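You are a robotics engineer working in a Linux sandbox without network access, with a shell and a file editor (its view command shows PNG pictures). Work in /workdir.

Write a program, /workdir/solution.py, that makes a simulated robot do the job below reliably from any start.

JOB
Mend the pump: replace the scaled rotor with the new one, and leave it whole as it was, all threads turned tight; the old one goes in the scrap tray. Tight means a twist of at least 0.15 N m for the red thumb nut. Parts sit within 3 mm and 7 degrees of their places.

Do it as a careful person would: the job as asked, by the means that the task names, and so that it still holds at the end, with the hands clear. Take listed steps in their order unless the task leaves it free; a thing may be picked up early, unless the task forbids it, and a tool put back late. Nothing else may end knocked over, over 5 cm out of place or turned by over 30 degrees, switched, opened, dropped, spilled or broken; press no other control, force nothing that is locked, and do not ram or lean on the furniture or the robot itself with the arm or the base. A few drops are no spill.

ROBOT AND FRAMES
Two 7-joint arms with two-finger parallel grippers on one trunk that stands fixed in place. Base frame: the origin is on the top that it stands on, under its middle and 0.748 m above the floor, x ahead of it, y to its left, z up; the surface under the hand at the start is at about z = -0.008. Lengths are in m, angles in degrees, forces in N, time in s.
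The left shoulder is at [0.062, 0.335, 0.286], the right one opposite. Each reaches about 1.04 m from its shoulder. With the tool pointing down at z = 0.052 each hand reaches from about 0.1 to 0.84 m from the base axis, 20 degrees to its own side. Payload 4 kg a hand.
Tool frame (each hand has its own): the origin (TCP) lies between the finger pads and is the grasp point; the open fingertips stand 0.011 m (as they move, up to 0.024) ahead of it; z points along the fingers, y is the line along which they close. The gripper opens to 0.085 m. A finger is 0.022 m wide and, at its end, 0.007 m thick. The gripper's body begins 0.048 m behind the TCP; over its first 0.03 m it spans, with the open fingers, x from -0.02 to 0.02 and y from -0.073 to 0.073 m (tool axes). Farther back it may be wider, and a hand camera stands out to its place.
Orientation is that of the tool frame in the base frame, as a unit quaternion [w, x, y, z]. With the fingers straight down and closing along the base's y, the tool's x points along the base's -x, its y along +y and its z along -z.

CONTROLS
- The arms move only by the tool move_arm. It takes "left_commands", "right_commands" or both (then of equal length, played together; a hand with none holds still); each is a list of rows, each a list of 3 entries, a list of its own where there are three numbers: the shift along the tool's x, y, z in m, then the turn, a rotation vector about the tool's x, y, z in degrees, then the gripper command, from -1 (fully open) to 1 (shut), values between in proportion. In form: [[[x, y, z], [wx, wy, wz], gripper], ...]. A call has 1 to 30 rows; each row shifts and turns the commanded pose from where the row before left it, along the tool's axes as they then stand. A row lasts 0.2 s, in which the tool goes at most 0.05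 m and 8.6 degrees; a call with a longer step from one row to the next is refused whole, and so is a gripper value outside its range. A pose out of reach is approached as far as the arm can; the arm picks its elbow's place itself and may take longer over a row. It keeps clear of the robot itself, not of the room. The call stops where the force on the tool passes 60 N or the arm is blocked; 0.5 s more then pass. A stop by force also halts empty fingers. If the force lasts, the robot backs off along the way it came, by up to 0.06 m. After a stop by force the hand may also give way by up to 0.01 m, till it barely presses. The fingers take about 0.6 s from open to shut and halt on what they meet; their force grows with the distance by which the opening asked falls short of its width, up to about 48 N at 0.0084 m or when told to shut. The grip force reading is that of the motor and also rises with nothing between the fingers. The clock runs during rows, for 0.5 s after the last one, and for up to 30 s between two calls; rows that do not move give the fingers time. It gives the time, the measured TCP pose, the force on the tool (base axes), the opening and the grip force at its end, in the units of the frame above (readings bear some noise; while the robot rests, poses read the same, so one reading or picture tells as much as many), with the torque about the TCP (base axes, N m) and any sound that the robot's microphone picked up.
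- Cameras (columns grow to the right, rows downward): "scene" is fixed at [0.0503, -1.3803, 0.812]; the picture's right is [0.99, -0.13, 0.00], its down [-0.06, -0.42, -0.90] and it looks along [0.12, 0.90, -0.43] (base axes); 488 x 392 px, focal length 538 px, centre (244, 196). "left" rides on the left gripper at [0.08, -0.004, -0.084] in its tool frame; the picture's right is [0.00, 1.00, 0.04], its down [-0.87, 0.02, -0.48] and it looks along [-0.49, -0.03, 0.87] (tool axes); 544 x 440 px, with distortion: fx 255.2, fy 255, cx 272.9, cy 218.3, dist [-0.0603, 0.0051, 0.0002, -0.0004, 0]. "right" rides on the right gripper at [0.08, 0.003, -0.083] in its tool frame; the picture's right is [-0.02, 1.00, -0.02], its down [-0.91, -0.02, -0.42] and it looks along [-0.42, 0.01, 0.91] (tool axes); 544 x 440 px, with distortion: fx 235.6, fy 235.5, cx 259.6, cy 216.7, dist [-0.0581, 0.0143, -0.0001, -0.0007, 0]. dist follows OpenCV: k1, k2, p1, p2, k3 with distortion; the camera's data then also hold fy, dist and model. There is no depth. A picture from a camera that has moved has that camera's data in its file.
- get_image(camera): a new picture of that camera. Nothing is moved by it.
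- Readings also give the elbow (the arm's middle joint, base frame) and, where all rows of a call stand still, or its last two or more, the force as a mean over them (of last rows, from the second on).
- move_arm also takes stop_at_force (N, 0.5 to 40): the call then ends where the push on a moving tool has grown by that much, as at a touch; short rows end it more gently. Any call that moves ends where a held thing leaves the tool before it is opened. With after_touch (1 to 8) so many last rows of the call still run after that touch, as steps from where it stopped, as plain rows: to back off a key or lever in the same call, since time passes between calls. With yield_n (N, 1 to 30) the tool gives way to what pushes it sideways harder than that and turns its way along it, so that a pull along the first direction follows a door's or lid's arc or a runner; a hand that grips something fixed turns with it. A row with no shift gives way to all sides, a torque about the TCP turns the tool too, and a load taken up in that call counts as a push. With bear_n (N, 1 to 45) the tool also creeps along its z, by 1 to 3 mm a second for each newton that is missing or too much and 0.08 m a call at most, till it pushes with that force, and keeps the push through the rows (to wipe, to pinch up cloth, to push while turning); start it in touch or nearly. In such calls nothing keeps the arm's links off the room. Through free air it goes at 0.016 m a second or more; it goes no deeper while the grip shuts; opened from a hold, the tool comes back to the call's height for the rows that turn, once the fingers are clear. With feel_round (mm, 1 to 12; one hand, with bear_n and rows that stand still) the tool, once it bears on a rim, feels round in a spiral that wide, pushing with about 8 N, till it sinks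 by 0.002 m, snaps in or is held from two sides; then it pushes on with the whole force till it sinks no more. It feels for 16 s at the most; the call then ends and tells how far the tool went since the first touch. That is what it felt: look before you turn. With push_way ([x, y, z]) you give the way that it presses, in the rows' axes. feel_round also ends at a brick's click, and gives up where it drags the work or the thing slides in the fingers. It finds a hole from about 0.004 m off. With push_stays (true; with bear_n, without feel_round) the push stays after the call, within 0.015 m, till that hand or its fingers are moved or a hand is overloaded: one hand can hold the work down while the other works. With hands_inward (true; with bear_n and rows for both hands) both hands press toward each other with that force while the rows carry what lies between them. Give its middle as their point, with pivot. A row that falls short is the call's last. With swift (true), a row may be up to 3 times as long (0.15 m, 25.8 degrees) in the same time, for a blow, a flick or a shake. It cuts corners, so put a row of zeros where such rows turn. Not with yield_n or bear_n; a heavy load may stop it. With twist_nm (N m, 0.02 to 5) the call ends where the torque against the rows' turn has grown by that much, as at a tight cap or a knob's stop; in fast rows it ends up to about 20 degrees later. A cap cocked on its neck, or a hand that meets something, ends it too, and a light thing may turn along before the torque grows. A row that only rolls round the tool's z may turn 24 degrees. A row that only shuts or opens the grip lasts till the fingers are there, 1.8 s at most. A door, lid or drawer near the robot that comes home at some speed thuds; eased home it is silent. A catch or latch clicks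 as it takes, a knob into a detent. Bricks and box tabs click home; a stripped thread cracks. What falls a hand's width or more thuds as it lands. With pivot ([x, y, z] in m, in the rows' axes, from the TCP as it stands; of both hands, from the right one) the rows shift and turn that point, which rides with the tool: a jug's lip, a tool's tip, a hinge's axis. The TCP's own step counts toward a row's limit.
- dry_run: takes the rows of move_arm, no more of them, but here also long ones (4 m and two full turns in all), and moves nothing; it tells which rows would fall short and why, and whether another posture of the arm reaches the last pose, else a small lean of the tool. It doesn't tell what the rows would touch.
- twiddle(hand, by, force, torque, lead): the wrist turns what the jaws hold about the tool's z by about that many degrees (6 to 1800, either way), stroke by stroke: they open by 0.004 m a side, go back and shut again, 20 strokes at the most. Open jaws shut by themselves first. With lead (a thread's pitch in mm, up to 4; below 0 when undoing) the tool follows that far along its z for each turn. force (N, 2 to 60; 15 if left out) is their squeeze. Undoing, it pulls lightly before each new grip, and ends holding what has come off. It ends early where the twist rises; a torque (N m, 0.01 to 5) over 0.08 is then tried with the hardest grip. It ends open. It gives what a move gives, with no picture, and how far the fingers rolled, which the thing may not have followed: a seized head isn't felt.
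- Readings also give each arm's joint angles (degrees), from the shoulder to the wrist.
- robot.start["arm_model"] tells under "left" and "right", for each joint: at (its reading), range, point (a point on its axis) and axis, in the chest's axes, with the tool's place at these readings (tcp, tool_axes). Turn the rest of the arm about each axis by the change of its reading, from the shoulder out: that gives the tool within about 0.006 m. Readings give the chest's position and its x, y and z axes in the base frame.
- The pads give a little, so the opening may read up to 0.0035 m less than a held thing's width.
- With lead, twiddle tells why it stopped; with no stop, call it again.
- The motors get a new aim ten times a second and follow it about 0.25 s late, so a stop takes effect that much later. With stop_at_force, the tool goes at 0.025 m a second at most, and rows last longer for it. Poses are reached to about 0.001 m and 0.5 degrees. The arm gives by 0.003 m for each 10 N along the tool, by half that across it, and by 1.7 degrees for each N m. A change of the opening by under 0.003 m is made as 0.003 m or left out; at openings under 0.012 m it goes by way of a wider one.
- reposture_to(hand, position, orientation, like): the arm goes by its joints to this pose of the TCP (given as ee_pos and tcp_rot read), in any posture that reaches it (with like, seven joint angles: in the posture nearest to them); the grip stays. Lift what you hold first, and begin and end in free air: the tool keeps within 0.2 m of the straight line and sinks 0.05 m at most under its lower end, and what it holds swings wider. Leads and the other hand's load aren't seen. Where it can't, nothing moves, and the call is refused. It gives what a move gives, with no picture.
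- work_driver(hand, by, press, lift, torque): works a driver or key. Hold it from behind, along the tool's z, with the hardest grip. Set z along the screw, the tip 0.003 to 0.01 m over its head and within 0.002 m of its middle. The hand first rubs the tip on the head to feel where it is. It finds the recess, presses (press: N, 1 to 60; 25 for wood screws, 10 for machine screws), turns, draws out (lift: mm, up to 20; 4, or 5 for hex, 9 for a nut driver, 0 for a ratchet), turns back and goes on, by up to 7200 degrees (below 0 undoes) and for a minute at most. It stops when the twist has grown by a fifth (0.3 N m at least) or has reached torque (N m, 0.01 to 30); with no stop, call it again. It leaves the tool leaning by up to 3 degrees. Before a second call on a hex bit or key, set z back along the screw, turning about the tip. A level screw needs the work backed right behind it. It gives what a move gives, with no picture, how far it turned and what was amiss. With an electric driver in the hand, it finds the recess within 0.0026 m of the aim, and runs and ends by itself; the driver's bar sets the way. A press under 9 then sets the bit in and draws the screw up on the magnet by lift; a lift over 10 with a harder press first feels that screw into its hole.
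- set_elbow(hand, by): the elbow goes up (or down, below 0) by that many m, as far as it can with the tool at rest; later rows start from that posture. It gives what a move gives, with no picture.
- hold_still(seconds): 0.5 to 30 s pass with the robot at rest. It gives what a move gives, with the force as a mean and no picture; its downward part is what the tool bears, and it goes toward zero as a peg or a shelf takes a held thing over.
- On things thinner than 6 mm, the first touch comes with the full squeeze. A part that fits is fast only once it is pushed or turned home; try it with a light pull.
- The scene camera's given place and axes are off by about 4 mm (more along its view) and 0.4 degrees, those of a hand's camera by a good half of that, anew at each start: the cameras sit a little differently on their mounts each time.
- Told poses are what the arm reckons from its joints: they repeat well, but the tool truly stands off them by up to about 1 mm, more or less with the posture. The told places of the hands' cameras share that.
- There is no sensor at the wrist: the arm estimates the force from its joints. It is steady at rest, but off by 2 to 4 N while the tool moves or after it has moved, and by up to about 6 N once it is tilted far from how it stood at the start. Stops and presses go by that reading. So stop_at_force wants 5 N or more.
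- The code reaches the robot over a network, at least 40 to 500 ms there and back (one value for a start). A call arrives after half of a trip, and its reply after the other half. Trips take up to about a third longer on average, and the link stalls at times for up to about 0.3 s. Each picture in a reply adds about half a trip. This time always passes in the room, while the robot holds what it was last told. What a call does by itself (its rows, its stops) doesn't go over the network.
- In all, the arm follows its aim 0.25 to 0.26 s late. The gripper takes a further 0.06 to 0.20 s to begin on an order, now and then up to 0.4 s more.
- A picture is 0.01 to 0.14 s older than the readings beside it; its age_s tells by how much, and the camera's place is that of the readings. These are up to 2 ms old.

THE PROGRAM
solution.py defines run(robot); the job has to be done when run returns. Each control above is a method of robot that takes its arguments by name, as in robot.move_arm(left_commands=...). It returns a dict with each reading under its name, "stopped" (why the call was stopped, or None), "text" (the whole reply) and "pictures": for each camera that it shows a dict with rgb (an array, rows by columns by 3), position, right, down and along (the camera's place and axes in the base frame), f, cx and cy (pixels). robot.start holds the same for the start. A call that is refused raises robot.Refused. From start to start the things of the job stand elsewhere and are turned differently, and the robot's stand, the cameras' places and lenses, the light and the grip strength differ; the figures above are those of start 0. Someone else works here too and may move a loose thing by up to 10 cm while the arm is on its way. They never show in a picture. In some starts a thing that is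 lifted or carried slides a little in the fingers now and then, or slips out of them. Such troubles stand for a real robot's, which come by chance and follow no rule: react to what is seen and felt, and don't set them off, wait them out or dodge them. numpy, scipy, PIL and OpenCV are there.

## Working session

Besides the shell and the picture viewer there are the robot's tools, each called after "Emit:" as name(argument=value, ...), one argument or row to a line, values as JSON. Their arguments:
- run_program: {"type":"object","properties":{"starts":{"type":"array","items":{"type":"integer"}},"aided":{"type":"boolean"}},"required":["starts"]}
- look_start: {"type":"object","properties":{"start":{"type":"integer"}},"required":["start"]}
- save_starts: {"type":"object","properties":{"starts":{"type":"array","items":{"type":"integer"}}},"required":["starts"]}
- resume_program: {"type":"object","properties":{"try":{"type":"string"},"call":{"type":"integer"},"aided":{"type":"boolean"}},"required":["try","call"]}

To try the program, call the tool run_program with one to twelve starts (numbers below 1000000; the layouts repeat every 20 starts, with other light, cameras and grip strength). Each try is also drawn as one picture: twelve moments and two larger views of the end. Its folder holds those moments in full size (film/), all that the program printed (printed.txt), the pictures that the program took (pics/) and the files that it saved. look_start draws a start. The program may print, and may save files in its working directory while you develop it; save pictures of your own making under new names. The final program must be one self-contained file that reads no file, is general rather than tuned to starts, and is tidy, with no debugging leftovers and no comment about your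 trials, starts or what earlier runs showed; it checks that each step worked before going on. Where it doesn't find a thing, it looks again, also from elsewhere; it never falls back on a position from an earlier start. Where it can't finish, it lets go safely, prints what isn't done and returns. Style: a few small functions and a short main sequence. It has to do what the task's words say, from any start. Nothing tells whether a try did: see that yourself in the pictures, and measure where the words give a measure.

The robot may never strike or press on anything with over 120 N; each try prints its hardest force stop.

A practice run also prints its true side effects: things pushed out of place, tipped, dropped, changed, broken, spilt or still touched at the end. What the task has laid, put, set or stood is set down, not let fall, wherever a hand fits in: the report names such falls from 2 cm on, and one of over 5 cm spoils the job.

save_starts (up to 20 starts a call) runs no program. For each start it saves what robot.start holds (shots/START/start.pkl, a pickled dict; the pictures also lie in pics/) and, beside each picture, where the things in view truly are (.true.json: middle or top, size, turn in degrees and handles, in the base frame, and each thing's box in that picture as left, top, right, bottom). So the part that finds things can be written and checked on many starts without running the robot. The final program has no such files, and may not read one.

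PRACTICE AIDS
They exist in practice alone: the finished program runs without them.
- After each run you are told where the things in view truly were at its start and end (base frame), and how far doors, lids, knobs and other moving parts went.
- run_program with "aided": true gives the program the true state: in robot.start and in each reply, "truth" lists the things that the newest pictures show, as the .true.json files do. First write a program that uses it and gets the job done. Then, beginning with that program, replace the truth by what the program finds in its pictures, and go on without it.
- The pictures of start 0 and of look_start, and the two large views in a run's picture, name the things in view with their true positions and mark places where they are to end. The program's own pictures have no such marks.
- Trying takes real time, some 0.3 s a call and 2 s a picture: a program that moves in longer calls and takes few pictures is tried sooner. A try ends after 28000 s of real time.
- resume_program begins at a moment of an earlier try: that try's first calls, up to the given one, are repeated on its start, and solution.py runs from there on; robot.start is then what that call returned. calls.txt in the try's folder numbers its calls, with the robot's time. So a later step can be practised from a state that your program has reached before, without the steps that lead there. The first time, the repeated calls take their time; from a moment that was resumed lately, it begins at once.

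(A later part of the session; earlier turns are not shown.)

View /workdir/pics/m_right.png

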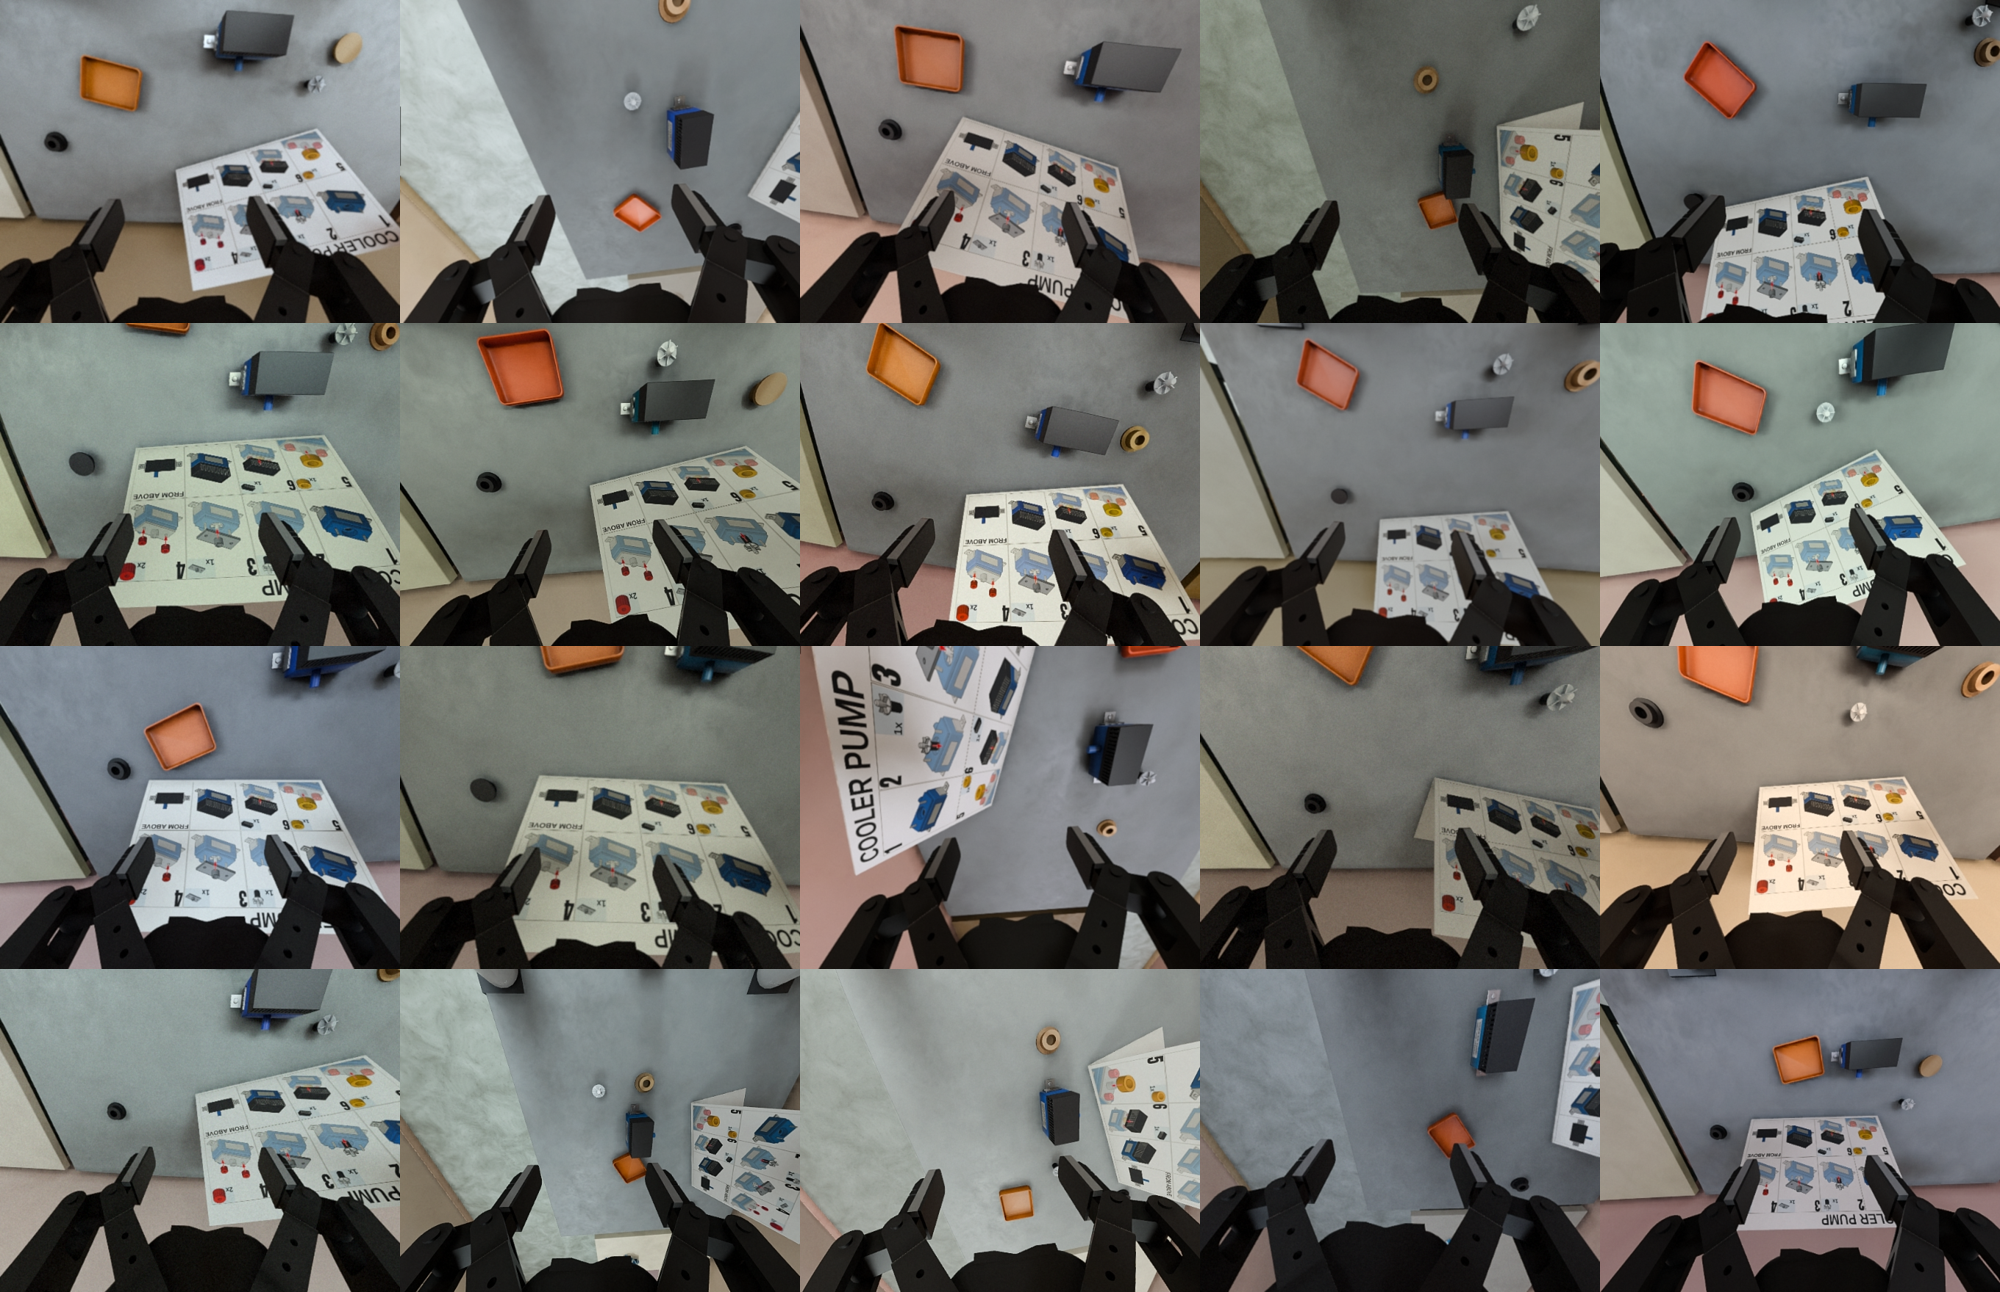

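View /workdir/pics/m_scene.png

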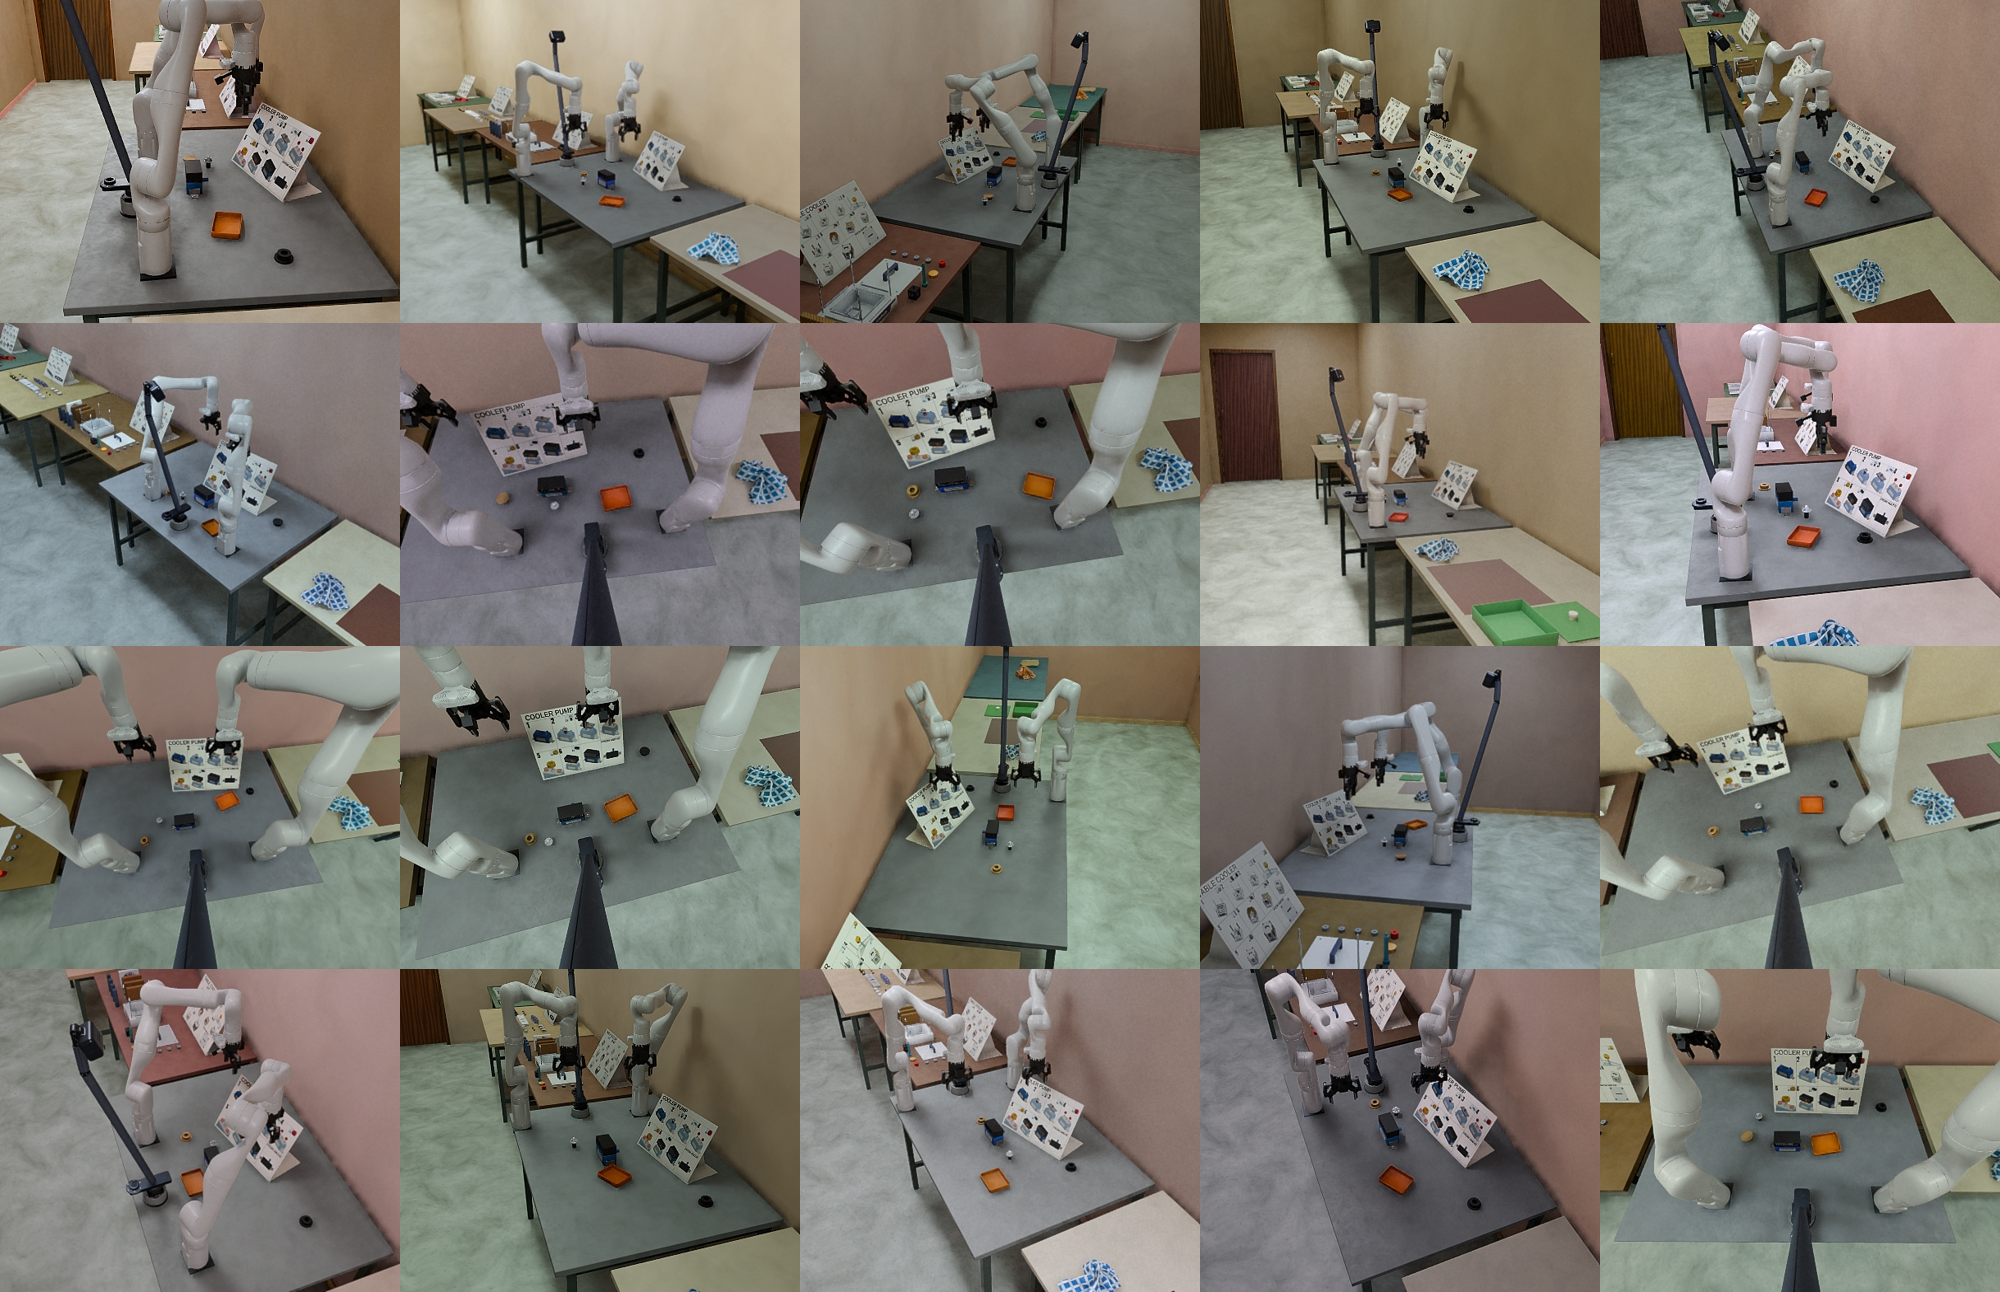

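```bash
mkdir -p /workdir/dev && cd /workdir && cat > dev/base0.py <<'E'
import numpy as np, cv2, pickle, time
from scipy.spatial.transform import Rotation as Rot

def quat_R(q):
    return Rot.from_quat([q[1], q[2], q[3], q[0]]).as_matrix()
def Rz(d): return Rot.from_euler('z', d, degrees=True).as_matrix()
def Ry(d): return Rot.from_euler('y', d, degrees=True).as_matrix()
def Rx(d): return Rot.from_euler('x', d, degrees=True).as_matrix()
DOWN = np.diag([-1., 1., -1.])
def down(yaw, pitch=0): return Rz(yaw) @ DOWN @ Ry(pitch)
def gcmd(gap): return float(np.clip(1 - 2 * gap / 0.085, -1, 1))

class Hand:
    def __init__(s, robot, side):
        s.robot, s.side = robot, side
        s.take(robot.start)
        s.grip = gcmd(s.gap) if s.gf < 5 else 1.
    def take(s, r):
        s.r = r
        s.p = np.array(r[s.side + '_ee_pos']); s.R = quat_R(r[s.side + '_tcp_rot'])
        s.f = np.array(r[s.side + '_force']); s.t = np.array(r[s.side + '_torque'])
        s.gap = r[s.side + '_finger_gap']; s.gf = r[s.side + '_gripper_force']
        s.q = np.array(r[s.side + '_joint angles'])
        return r
    def say(s, tag=''):
        e = Rot.from_matrix(s.R @ DOWN.T).as_euler('ZYX', degrees=True)
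        print(tag, 't', s.r['clock'], 'p', s.p, 'ypr', e.round(1), 'f', s.f, 'tq', s.t, 'gap', s.gap, 'gf', s.gf, 'q', s.q, 'stop', s.r['stopped'])
    def rows(s, rows, **k):
        return s.take(s.robot.move_arm(**{s.side + '_commands': rows}, **k))
    def goto(s, p=None, R=None, gap=None, step=0.045, astep=8., settle=0, **k):
        p = s.p if p is None else np.array(p, float); R = s.R if R is None else R
        if gap is not None: s.grip = gcmd(gap)
        rv = Rot.from_matrix(s.R.T @ R).as_rotvec(degrees=True)
        n = max(1, int(np.ceil(max(np.linalg.norm(p - s.p) / step, np.linalg.norm(rv) / astep))))
        rows = []
        for i in range(n):
            Ri = s.R @ Rot.from_rotvec(rv * i / n, degrees=True).as_matrix()
            rows.append([(Ri.T @ (p - s.p) / n).tolist(), (rv / n).tolist(), s.grip])
        rows += [[[0, 0, 0], [0, 0, 0], s.grip]] * settle
        for i in range(0, len(rows), 30):
            r = s.rows(rows[i:i + 30], **k)
            if r['stopped']: break
        return r
    def jaws(s, gap, n=1):
        s.grip = gcmd(gap)
        return s.rows([[[0, 0, 0], [0, 0, 0], s.grip]] * n)
    def look(s):
        return s.robot.get_image(camera=s.side)['pictures'][s.side]
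    def mount(s, pic):
        C = np.array([pic['right'], pic['down'], pic['along']]).T
        s.cam_p = s.R.T @ (np.array(pic['position']) - s.p); s.cam_R = s.R.T @ C
    def aim(s, target, dist, R):
        along = R @ s.cam_R[:, 2]
        return np.array(target) - along * dist - R @ s.cam_p
E
cat > dev/e1.py <<'E'
def run(robot):
    print(robot.start.get('truth'))
    h = Hand(robot, 'right'); h.mount(robot.start['pictures']['right'])
    print(h.cam_p, h.cam_R)
    R = down(17, -20)
    r = h.goto(h.aim([0.55, 0.195, 0.12], 0.27, R), R); h.say(); print(r['text'], list(r), list(r['pictures']))
    r = robot.get_image(camera='right'); print(r['text'], list(r))
    for dy in (-0.09, 0.09):
        for z, dx in ((0.16, 0.02), (0.07, -0.04)):
            tg = np.array([0.55, 0.195, z]) + Rz(17) @ [dx, dy, 0]
            p = h.aim(tg, 0.17, R); print(p)
            h.goto(p, R); h.say(); h.look()
    h.goto([0.3, 0.1, 0.25], down(0)); h.say()
    for yaw, pitch in ((0, 25), (0, -10), (45, -10), (90, -10), (135, -10), (180,-10)):
        R = down(yaw, pitch)
        p = h.aim([0.224, 0.139, 0.05], 0.19, R); print(p)
        h.goto(p, R); h.say(); h.look()
    h.goto([0.3, 0.2, 0.2], down(90)); h.say()
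    for yaw, pitch in ((90, 25), (90, -10)):
        R = down(yaw, pitch)
        p = h.aim([0.306, 0.306, 0.02], 0.17, R); print(p)
        h.goto(p, R); h.say(); h.look()
E
cat dev/base0.py dev/e1.py > solution.py
```

```text
(no output)
```

Emit:
run_program(
  starts=[0],
  aided=true,
)

```text
start 0: the program ran to its end; ended at 30 s after 28 calls; force stops 0; side effects: none; picture: runs/002_start0/film.png
truly, at the start (base frame, m): new rotor middle [0.306, 0.306, 0.018], turned -29.0 degrees; pump strainer middle [0.224, 0.139, 0.064], turned -93.0 degrees; scrap tray top [0.301, -0.157, -0.004], turned -106.0 degrees; pump leaflet middle [0.56, 0.195, 0.117], turned -73.0 degrees; rotor stand middle [0.233, 0.368, 0.003], turned -37.0 degrees; scrap tray middle [0.301, -0.157, 0.004], turned -106.0 degrees
truly, at the end (base frame, m): new rotor middle [0.306, 0.306, 0.018], turned -29.0 degrees; pump cover middle [0.224, 0.139, 0.063], turned -93.0 degrees; pump strainer middle [0.224, 0.139, 0.064], turned -93.0 degrees; scrap tray top [0.301, -0.157, -0.004], turned -106.0 degrees; rotor stand middle [0.233, 0.368, 0.003], turned -37.0 degrees; pump leaflet middle [0.56, 0.195, 0.117], turned -73.0 degrees
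1 q [ 48.9  39.4   3.4  85.4  12.7  37.7 141.5] stop None
[0.5273569  0.27716372 0.23061296]
 t 7.3 p [0.5275 0.2776 0.2289] ypr [ 16.9 -19.9  -0.4] f [-4.4 -0.5 -1.4] tq [ 0.08 -0.54  0.03] gap 0.0852 gf 0.0 q [ 58.1  62.5   3.7  20.    9.7  82.5 140. ] stop None
[0.46997862 0.25962142 0.14061296]
 t 9.2 p [0.4698 0.2598 0.1408] ypr [ 17.3 -20.2   0.2] f [-1.5 -0.5  0. ] tq [-0.06 -0.07  0.17] gap 0.0852 gf 0.0 q [ 62.6  53.8   4.   55.3  12.5  56.6 131.1] stop None
 t 11.5 p [0.3002 0.1007 0.2508] ypr [-0.  -0.1  0.1] f [-2.7  2.5 -0.2] tq [-0.32 -0.25  0.01] gap 0.0852 gf 0.1 q [ 62.   27.4   2.   81.   -0.9  71.5 120.1] stop None
[0.26151953 0.13402406 0.13239882]
 t 13.0 p [0.2613 0.134  0.1332] ypr [-0.3 25.8 -0.3] f [-1.   2.7  2.2] tq [-0.4  -0.21  0.17] gap 0.0852 gf 0.1 q [ 51.2  46.7  -5.4  74.8 -17.5  74.6 131.3] stop None
[0.20747218 0.13402406 0.13901748]
 t 15.1 p [0.2076 0.1334 0.1385] ypr [  0.1 -10.4  -0.2] f [-2.1  1.8  0.3] tq [-0.36 -0.31  0.02] gap 0.0852 gf 0.0 q [84.5 32.8  8.7 96.1  7.4 49.5 98.1] stop None
[0.21583159 0.12379455 0.13901748]
 t 17.3 p [0.2153 0.124  0.1386] ypr [ 44.8 -10.2   0.1] f [-2.   1.9  1. ] tq [-0.39 -0.12  0.04] gap 0.0852 gf 0.1 q [ 70.   28.6  -5.8 104.1  12.4  39.1 141. ] stop None
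[0.22897594 0.12247218 0.13901748]
 t 19.6 p [0.229  0.1229 0.1395] ypr [ 90.1 -10.1  -0.1] f [-1.3  0.9  1.7] tq [-0.18 -0.04  0.03] gap 0.0852 gf 0.0 q [ 38.7  35.7 -42.6 102.8  30.8  43.2 175. ] stop None
[0.23920545 0.13083159 0.13901748]
 t 22.3 p [0.2366 0.1284 0.1391] ypr [ 1.223e+02 -9.900e+00  1.000e-01] f [-1.  2.  1.] tq [-0.37 -0.01  0.06] gap 0.0852 gf 0.0 q [  29.6   89.8 -117.8   96.7   87.   107.7  175.3] stop None
[0.24052782 0.14397594 0.13901748]
 t 23.6 p [0.2352 0.1285 0.1392] ypr [122.8 -10.    0.2] f [-1.3  1.2  1.6] tq [-0.24 -0.1   0.03] gap 0.0852 gf 0.0 q [  32.8   94.6 -124.9   96.8   91.5  115.3  175.3] stop None
 t 25.7 p [0.3004 0.1998 0.2002] ypr [90.1 -0.   0.2] f [-1.4  2.9  0.8] tq [-0.43 -0.12  0.07] gap 0.0852 gf 0.1 q [  39.1   74.1 -102.4   63.1   80.8  108.   164.7] stop None
[0.31080624 0.34346365 0.08239815]
 t 27.3 p [0.3027 0.2422 0.1643] ypr [90.1  7.3 -0.2] f [-2.9 -1.  -0.1] tq [ 0.1  -0.41  0.1 ] gap 0.0852 gf 0.0 q [  51.7   79.5 -105.1   42.3   93.5  115.2  175.2] stop None
[0.31080624 0.30089832 0.09260184]
 t 29.3 p [0.3116 0.3    0.0931] ypr [90.  -9.9 -0.2] f [-0.7  0.1 -1.2] tq [-0.02 -0.06  0.03] gap 0.0852 gf 0.0 q [ 43.   84.3 -98.9  58.4  91.9  90.9 168.4] stop None
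```

```bash
cd /workdir && ls -R runs/002_start0 | head -80; head -70 runs/002_start0/printed.txt; cat runs/002_start0/calls.txt | cut -c1-200
```

```text
runs/002_start0:
calls.txt
film
film.png
pics
printed.txt
solution.py

runs/002_start0/film:
00_0s.png
01_5s.png
02_5s.png
03_11s.png
04_11s.png
05_17s.png
06_17s.png
07_23s.png
08_23s.png
09_28s.png
10_28s.png
11_30s.png

runs/002_start0/pics:
000_left.json
000_left.png
000_right.json
000_right.png
000_scene.json
000_scene.png
002_right.json
002_right.png
004_right.json
004_right.png
006_right.json
006_right.png
009_right.json
009_right.png
011_right.json
011_right.png
015_right.json
015_right.png
017_right.json
017_right.png
020_right.json
020_right.png
022_right.json
022_right.png
024_right.json
024_right.png
027_right.json
027_right.png
030_right.json
030_right.png
033_right.json
033_right.png
[{'name': 'new rotor', 'centre': [0.306, 0.306, 0.018], 'size': [0.036, 0.036, 0.052], 'yaw': -29.0, 'tilt': 0, 'foot_top_z': [-0.008, 0.044]}, {'name': 'pump strainer', 'centre': [0.224, 0.139, 0.064], 'size': [0.115, 0.06, 0.041], 'yaw': -93.0, 'tilt': 0, 'foot_top_z': [0.043, 0.084]}, {'name': 'scrap tray', 'top': [0.301, -0.157, -0.004], 'size': [0.115, 0.08], 'yaw': -106.0}, {'name': 'pump leaflet', 'centre': [0.56, 0.195, 0.117], 'size': [0.397, 0.182, 0.251], 'yaw': -73.0, 'tilt': 0, 'foot_top_z': [-0.008, 0.242]}, {'name': 'rotor stand', 'centre': [0.233, 0.368, 0.003], 'size': [0.058, 0.058, 0.022], 'yaw': -37.0, 'tilt': 180, 'foot_top_z': [-0.008, 0.013]}, {'name': 'scrap tray', 'centre': [0.301, -0.157, 0.004], 'size': [0.129, 0.093, 0.023], 'yaw': -106.0, 'tilt': 0, 'foot_top_z': [-0.008, 0.015]}]
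[ 0.079       0.00336379 -0.08189344] [[-0.0177     -0.9073     -0.4201    ]
 [ 0.999737   -0.02336035  0.00848498]
 [-0.01750056 -0.41984756  0.90751878]]
 t 1.6 p [0.4673 0.1637 0.2617] ypr [ 17.1 -19.8  -0.2] f [-3.   0.5 -1.8] tq [-0.15 -0.53  0.09] gap 0.0852 gf 0.1 q [ 58.1  36.4   3.2  66.7  11.9  61.9 137.1] stop None
clock: 1.6
left_ee_pos: [0.5009, 0.44, 0.2811]
left_tcp_rot: [-0.001, 0.001, 1.0, 0.002]
left_force: [0.0, 0.0, 0.0]
left_torque: [0.0, 0.0, -0.01]
left_finger_gap: 0.0852
left_gripper_force: 0.0
left_joint angles: [22.6, 28.1, 57.6, 86.3, -23.7, 78.7, -143.2]
left_elbow: [0.251, 0.26, 0.6539]
right_ee_pos: [0.4673, 0.1637, 0.2617]
right_tcp_rot: [0.17, -0.146, 0.974, 0.024]
right_force: [-3.0, 0.5, -1.8]
right_torque: [-0.15, -0.53, 0.09]
right_finger_gap: 0.0852
right_gripper_force: 0.1
right_joint angles: [58.1, 36.4, 3.2, 66.7, 11.9, 61.9, 137.1]
right_elbow: [0.1969, -0.121, 0.624]
right joints allow a turn about the tool's z of: [350.0, -50.0]
chest position: [-0.0, -0.0001, 0.2859]
chest axes: [[1.0, 0.0, 0.0], [0.0, 1.0, 0.0], [0.0, 0.0, 1.0]] ['stopped', 'text', 'clock', 'left_ee_pos', 'left_tcp_rot', 'left_force', 'left_torque', 'left_finger_gap', 'left_gripper_force', 'left_joint angles', 'left_elbow', 'right_ee_pos', 'right_tcp_rot', 'right_force', 'right_torque', 'right_finger_gap', 'right_gripper_force', 'right_joint angles', 'right_elbow', "right joints allow a turn about the tool's z of", 'chest position', 'chest axes', 'truth', 'pictures'] []
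taken ['stopped', 'text', 'taken', 'truth', 'pictures']
[0.57998381 0.10502887 0.23061296]
 t 3.3 p [0.5807 0.1053 0.2297] ypr [ 17.  -19.8   0.1] f [-3.3 -0.1 -0.7] tq [-0.01 -0.38 -0.04] gap 0.0852 gf 0.1 q [4.380e+01 4.150e+01 1.000e-01 6.310e+01 1.010e+01 5.780e+01 1.493e+02] stop None
[0.52260552 0.08748656 0.14061296]
 t 4.9 p [0.5227 0.0874 0.1418] ypr [ 16.9 -20.7   0.3] f [0.7 1.6 0.7] tq [-0.21  0.26  0.06] gap 0.0852 gf 0.1 q [ 48.9  39.4   3.4  85.4  12.7  37.7 141.5] stop None
[0.5273569  0.27716372 0.23061296]
 t 7.3 p [0.5275 0.2776 0.2289] ypr [ 16.9 -19.9  -0.4] f [-4.4 -0.5 -1.4] tq [ 0.08 -0.54  0.03] gap 0.0852 gf 0.0 q [ 58.1  62.5   3.7  20.    9.7  82.5 140. ] stop None
[0.46997862 0.25962142 0.14061296]
 t 9.2 p [0.4698 0.2598 0.1408] ypr [ 17.3 -20.2   0.2] f [-1.5 -0.5  0. ] tq [-0.06 -0.07  0.17] gap 0.0852 gf 0.0 q [ 62.6  53.8   4.   55.3  12.5  56.6 131.1] stop None
 t 11.5 p [0.3002 0.1007 0.2508] ypr [-0.  -0.1  0.1] f [-2.7  2.5 -0.2] tq [-0.32 -0.25  0.01] gap 0.0852 gf 0.1 q [ 62.   27.4   2.   81.   -0.9  71.5 120.1] stop None
[0.26151953 0.13402406 0.13239882]
 t 13.0 p [0.2613 0.134  0.1332] ypr [-0.3 25.8 -0.3] f [-1.   2.7  2.2] tq [-0.4  -0.21  0.17] gap 0.0852 gf 0.1 q [ 51.2  46.7  -5.4  74.8 -17.5  74.6 131.3] stop None
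[0.20747218 0.13402406 0.13901748]
 t 15.1 p [0.2076 0.1334 0.1385] ypr [  0.1 -10.4  -0.2] f [-2.1  1.8  0.3] tq [-0.36 -0.31  0.02] gap 0.0852 gf 0.0 q [84.5 32.8  8.7 96.1  7.4 49.5 98.1] stop None
[0.21583159 0.12379455 0.13901748]
 t 17.3 p [0.2153 0.124  0.1386] ypr [ 44.8 -10.2   0.1] f [-2.   1.9  1. ] tq [-0.39 -0.12  0.04] gap 0.0852 gf 0.1 q [ 70.   28.6  -5.8 104.1  12.4  39.1 141. ] stop None
[0.22897594 0.12247218 0.13901748]
 t 19.6 p [0.229  0.1229 0.1395] ypr [ 90.1 -10.1  -0.1] f [-1.3  0.9  1.7] tq [-0.18 -0.04  0.03] gap 0.0852 gf 0.0 q [ 38.7  35.7 -42.6 102.8  30.8  43.2 175. ] stop None
[0.23920545 0.13083159 0.13901748]
 t 22.3 p [0.2366 0.1284 0.1391] ypr [ 1.223e+02 -9.900e+00  1.000e-01] f [-1.  2.  1.] tq [-0.37 -0.01  0.06] gap 0.0852 gf 0.0 q [  29.6   89.8 -117.8   96.7   87.   107.7  175.3] stop None
[0.24052782 0.14397594 0.13901748]
 t 23.6 p [0.2352 0.1285 0.1392] ypr [122.8 -10.    0.2] f [-1.3  1.2  1.6] tq [-0.24 -0.1   0.03] gap 0.0852 gf 0.0 q [  32.8   94.6 -124.9   96.8   91.5  115.3  175.3] stop None
 t 25.7 p [0.3004 0.1998 0.2002] ypr [90.1 -0.   0.2] f [-1.4  2.9  0.8] tq [-0.43 -0.12  0.07] gap 0.0852 gf 0.1 q [  39.1   74.1 -102.4   63.1   80.8  108.   164.7] stop None
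[0.31080624 0.34346365 0.08239815]
 t 27.3 p [0.3027 0.2422 0.1643] ypr [90.1  7.3 -0.2] f [-2.9 -1.  -0.1] tq [ 0.1  -0.41  0.1 ] gap 0.0852 gf 0.0 q [  51.7   79.5 -105.1   42.3   93.5  115.2  175.2] stop None
[0.31080624 0.30089832 0.09260184]
 t 29.3 p [0.3116 0.3    0.0931] ypr [90.  -9.9 -0.2] f [-0.7  0.1 -1.2] tq [-0.02 -0.06  0.03] gap 0.0852 gf 0.0 q [ 43.   84.3 -98.9  58.4  91.9  90.9 168.4] stop None
1 1.6 s move_arm
2 1.8 s get_image
3 3.3 s move_arm
4 3.5 s get_image
5 4.9 s move_arm
6 5.1 s get_image
7 7.3 s move_arm
8 7.5 s get_image
9 9.2 s move_arm
10 9.4 s get_image
11 11.5 s move_arm
12 13.0 s move_arm
13 13.2 s get_image
14 15.1 s move_arm
15 15.3 s get_image
16 17.3 s move_arm
17 17.6 s get_image
18 19.6 s move_arm
19 19.8 s get_image
20 22.3 s move_arm
21 22.5 s get_image
22 23.6 s move_arm
23 23.9 s get_image
24 25.7 s move_arm
25 27.3 s move_arm
26 27.7 s get_image
27 29.3 s move_arm
28 29.6 s get_image
```

View /workdir/runs/002_start0/film.png

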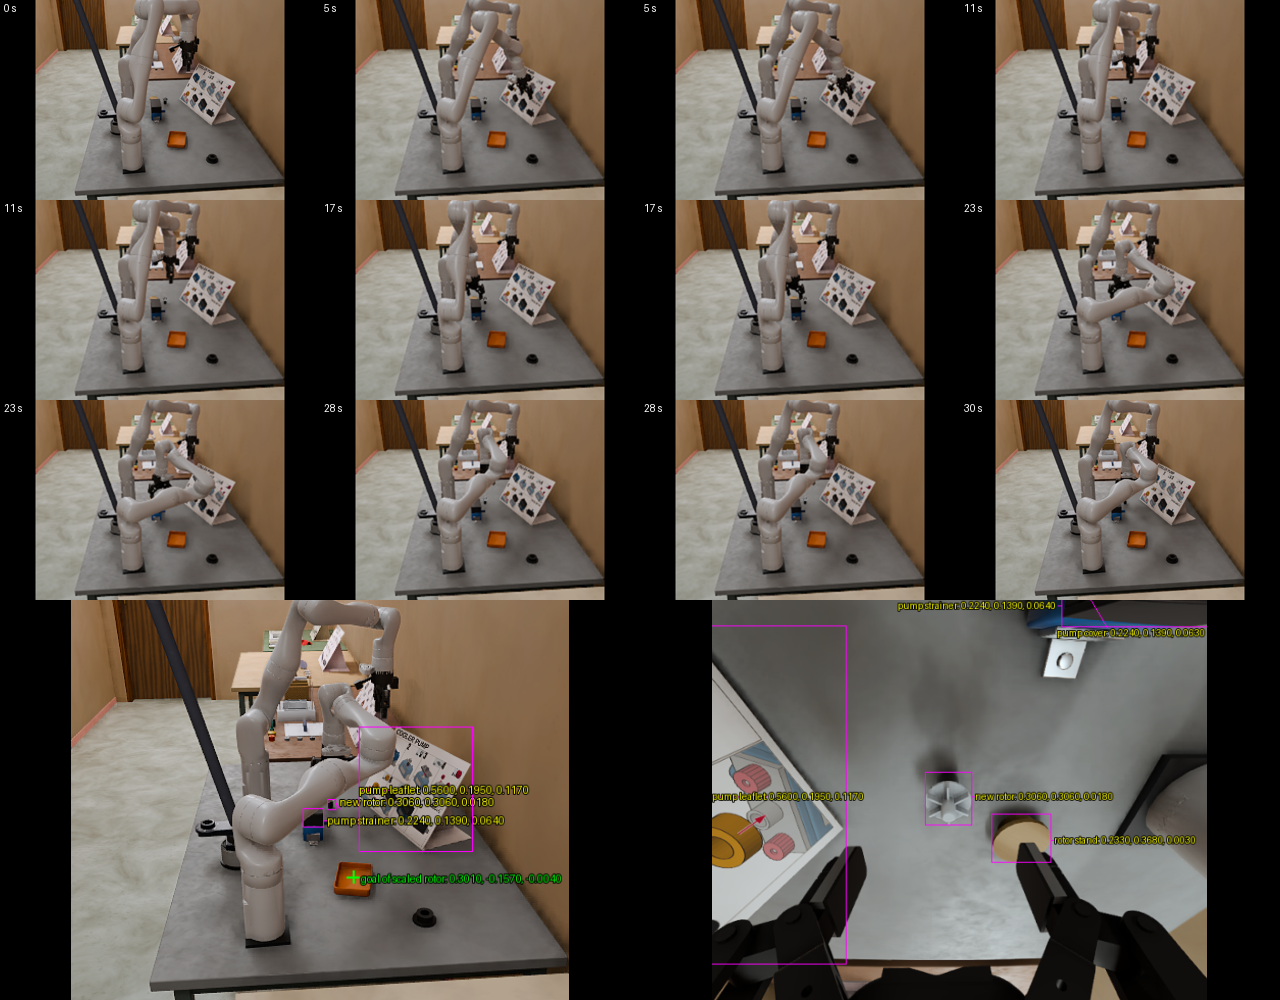

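```bash
cd /workdir && cat > dev/mont.py <<'E'
import sys,glob,argparse
from PIL import Image,ImageDraw
ap=argparse.ArgumentParser(); ap.add_argument('files',nargs='+'); ap.add_argument('-o',default='pics/m.png'); ap.add_argument('-c',type=int,default=2); ap.add_argument('-s',type=float,default=1); ap.add_argument('-r',type=int,default=0); ap.add_argument('--crop',type=int,nargs=4)
a=ap.parse_args()
ims=[]
for f in a.files:
    im=Image.open(f).convert('RGB')
    if a.crop: im=im.crop(a.crop)
    im=im.rotate(a.r,expand=True); im=im.resize((int(im.width*a.s),int(im.height*a.s)),Image.LANCZOS)
    ImageDraw.Draw(im).text((3,3),'/'.join(f.split('/')[-3:]),fill=(255,255,0)); ims.append(im)
w=max(i.width for i in ims); h=max(i.height for i in ims)
M=Image.new('RGB',(w*min(a.c,len(ims)),h*((len(ims)+a.c-1)//a.c)))
for i,im in enumerate(ims): M.paste(im,(i%a.c*w,i//a.c*h))
M.save(a.o)
E
P=runs/002_start0/pics; python3 dev/mont.py $P/009_right.png $P/004_right.png $P/011_right.png $P/006_right.png -r 180 -s 1.8 -o pics/a.png; python3 dev/mont.py $P/015_right.png $P/017_right.png $P/020_right.png $P/022_right.png $P/030_right.png $P/033_right.png -s 1.6 --crop 70 50 470 350 -c 3 -o pics/b.png
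```

```text
(no output)
```

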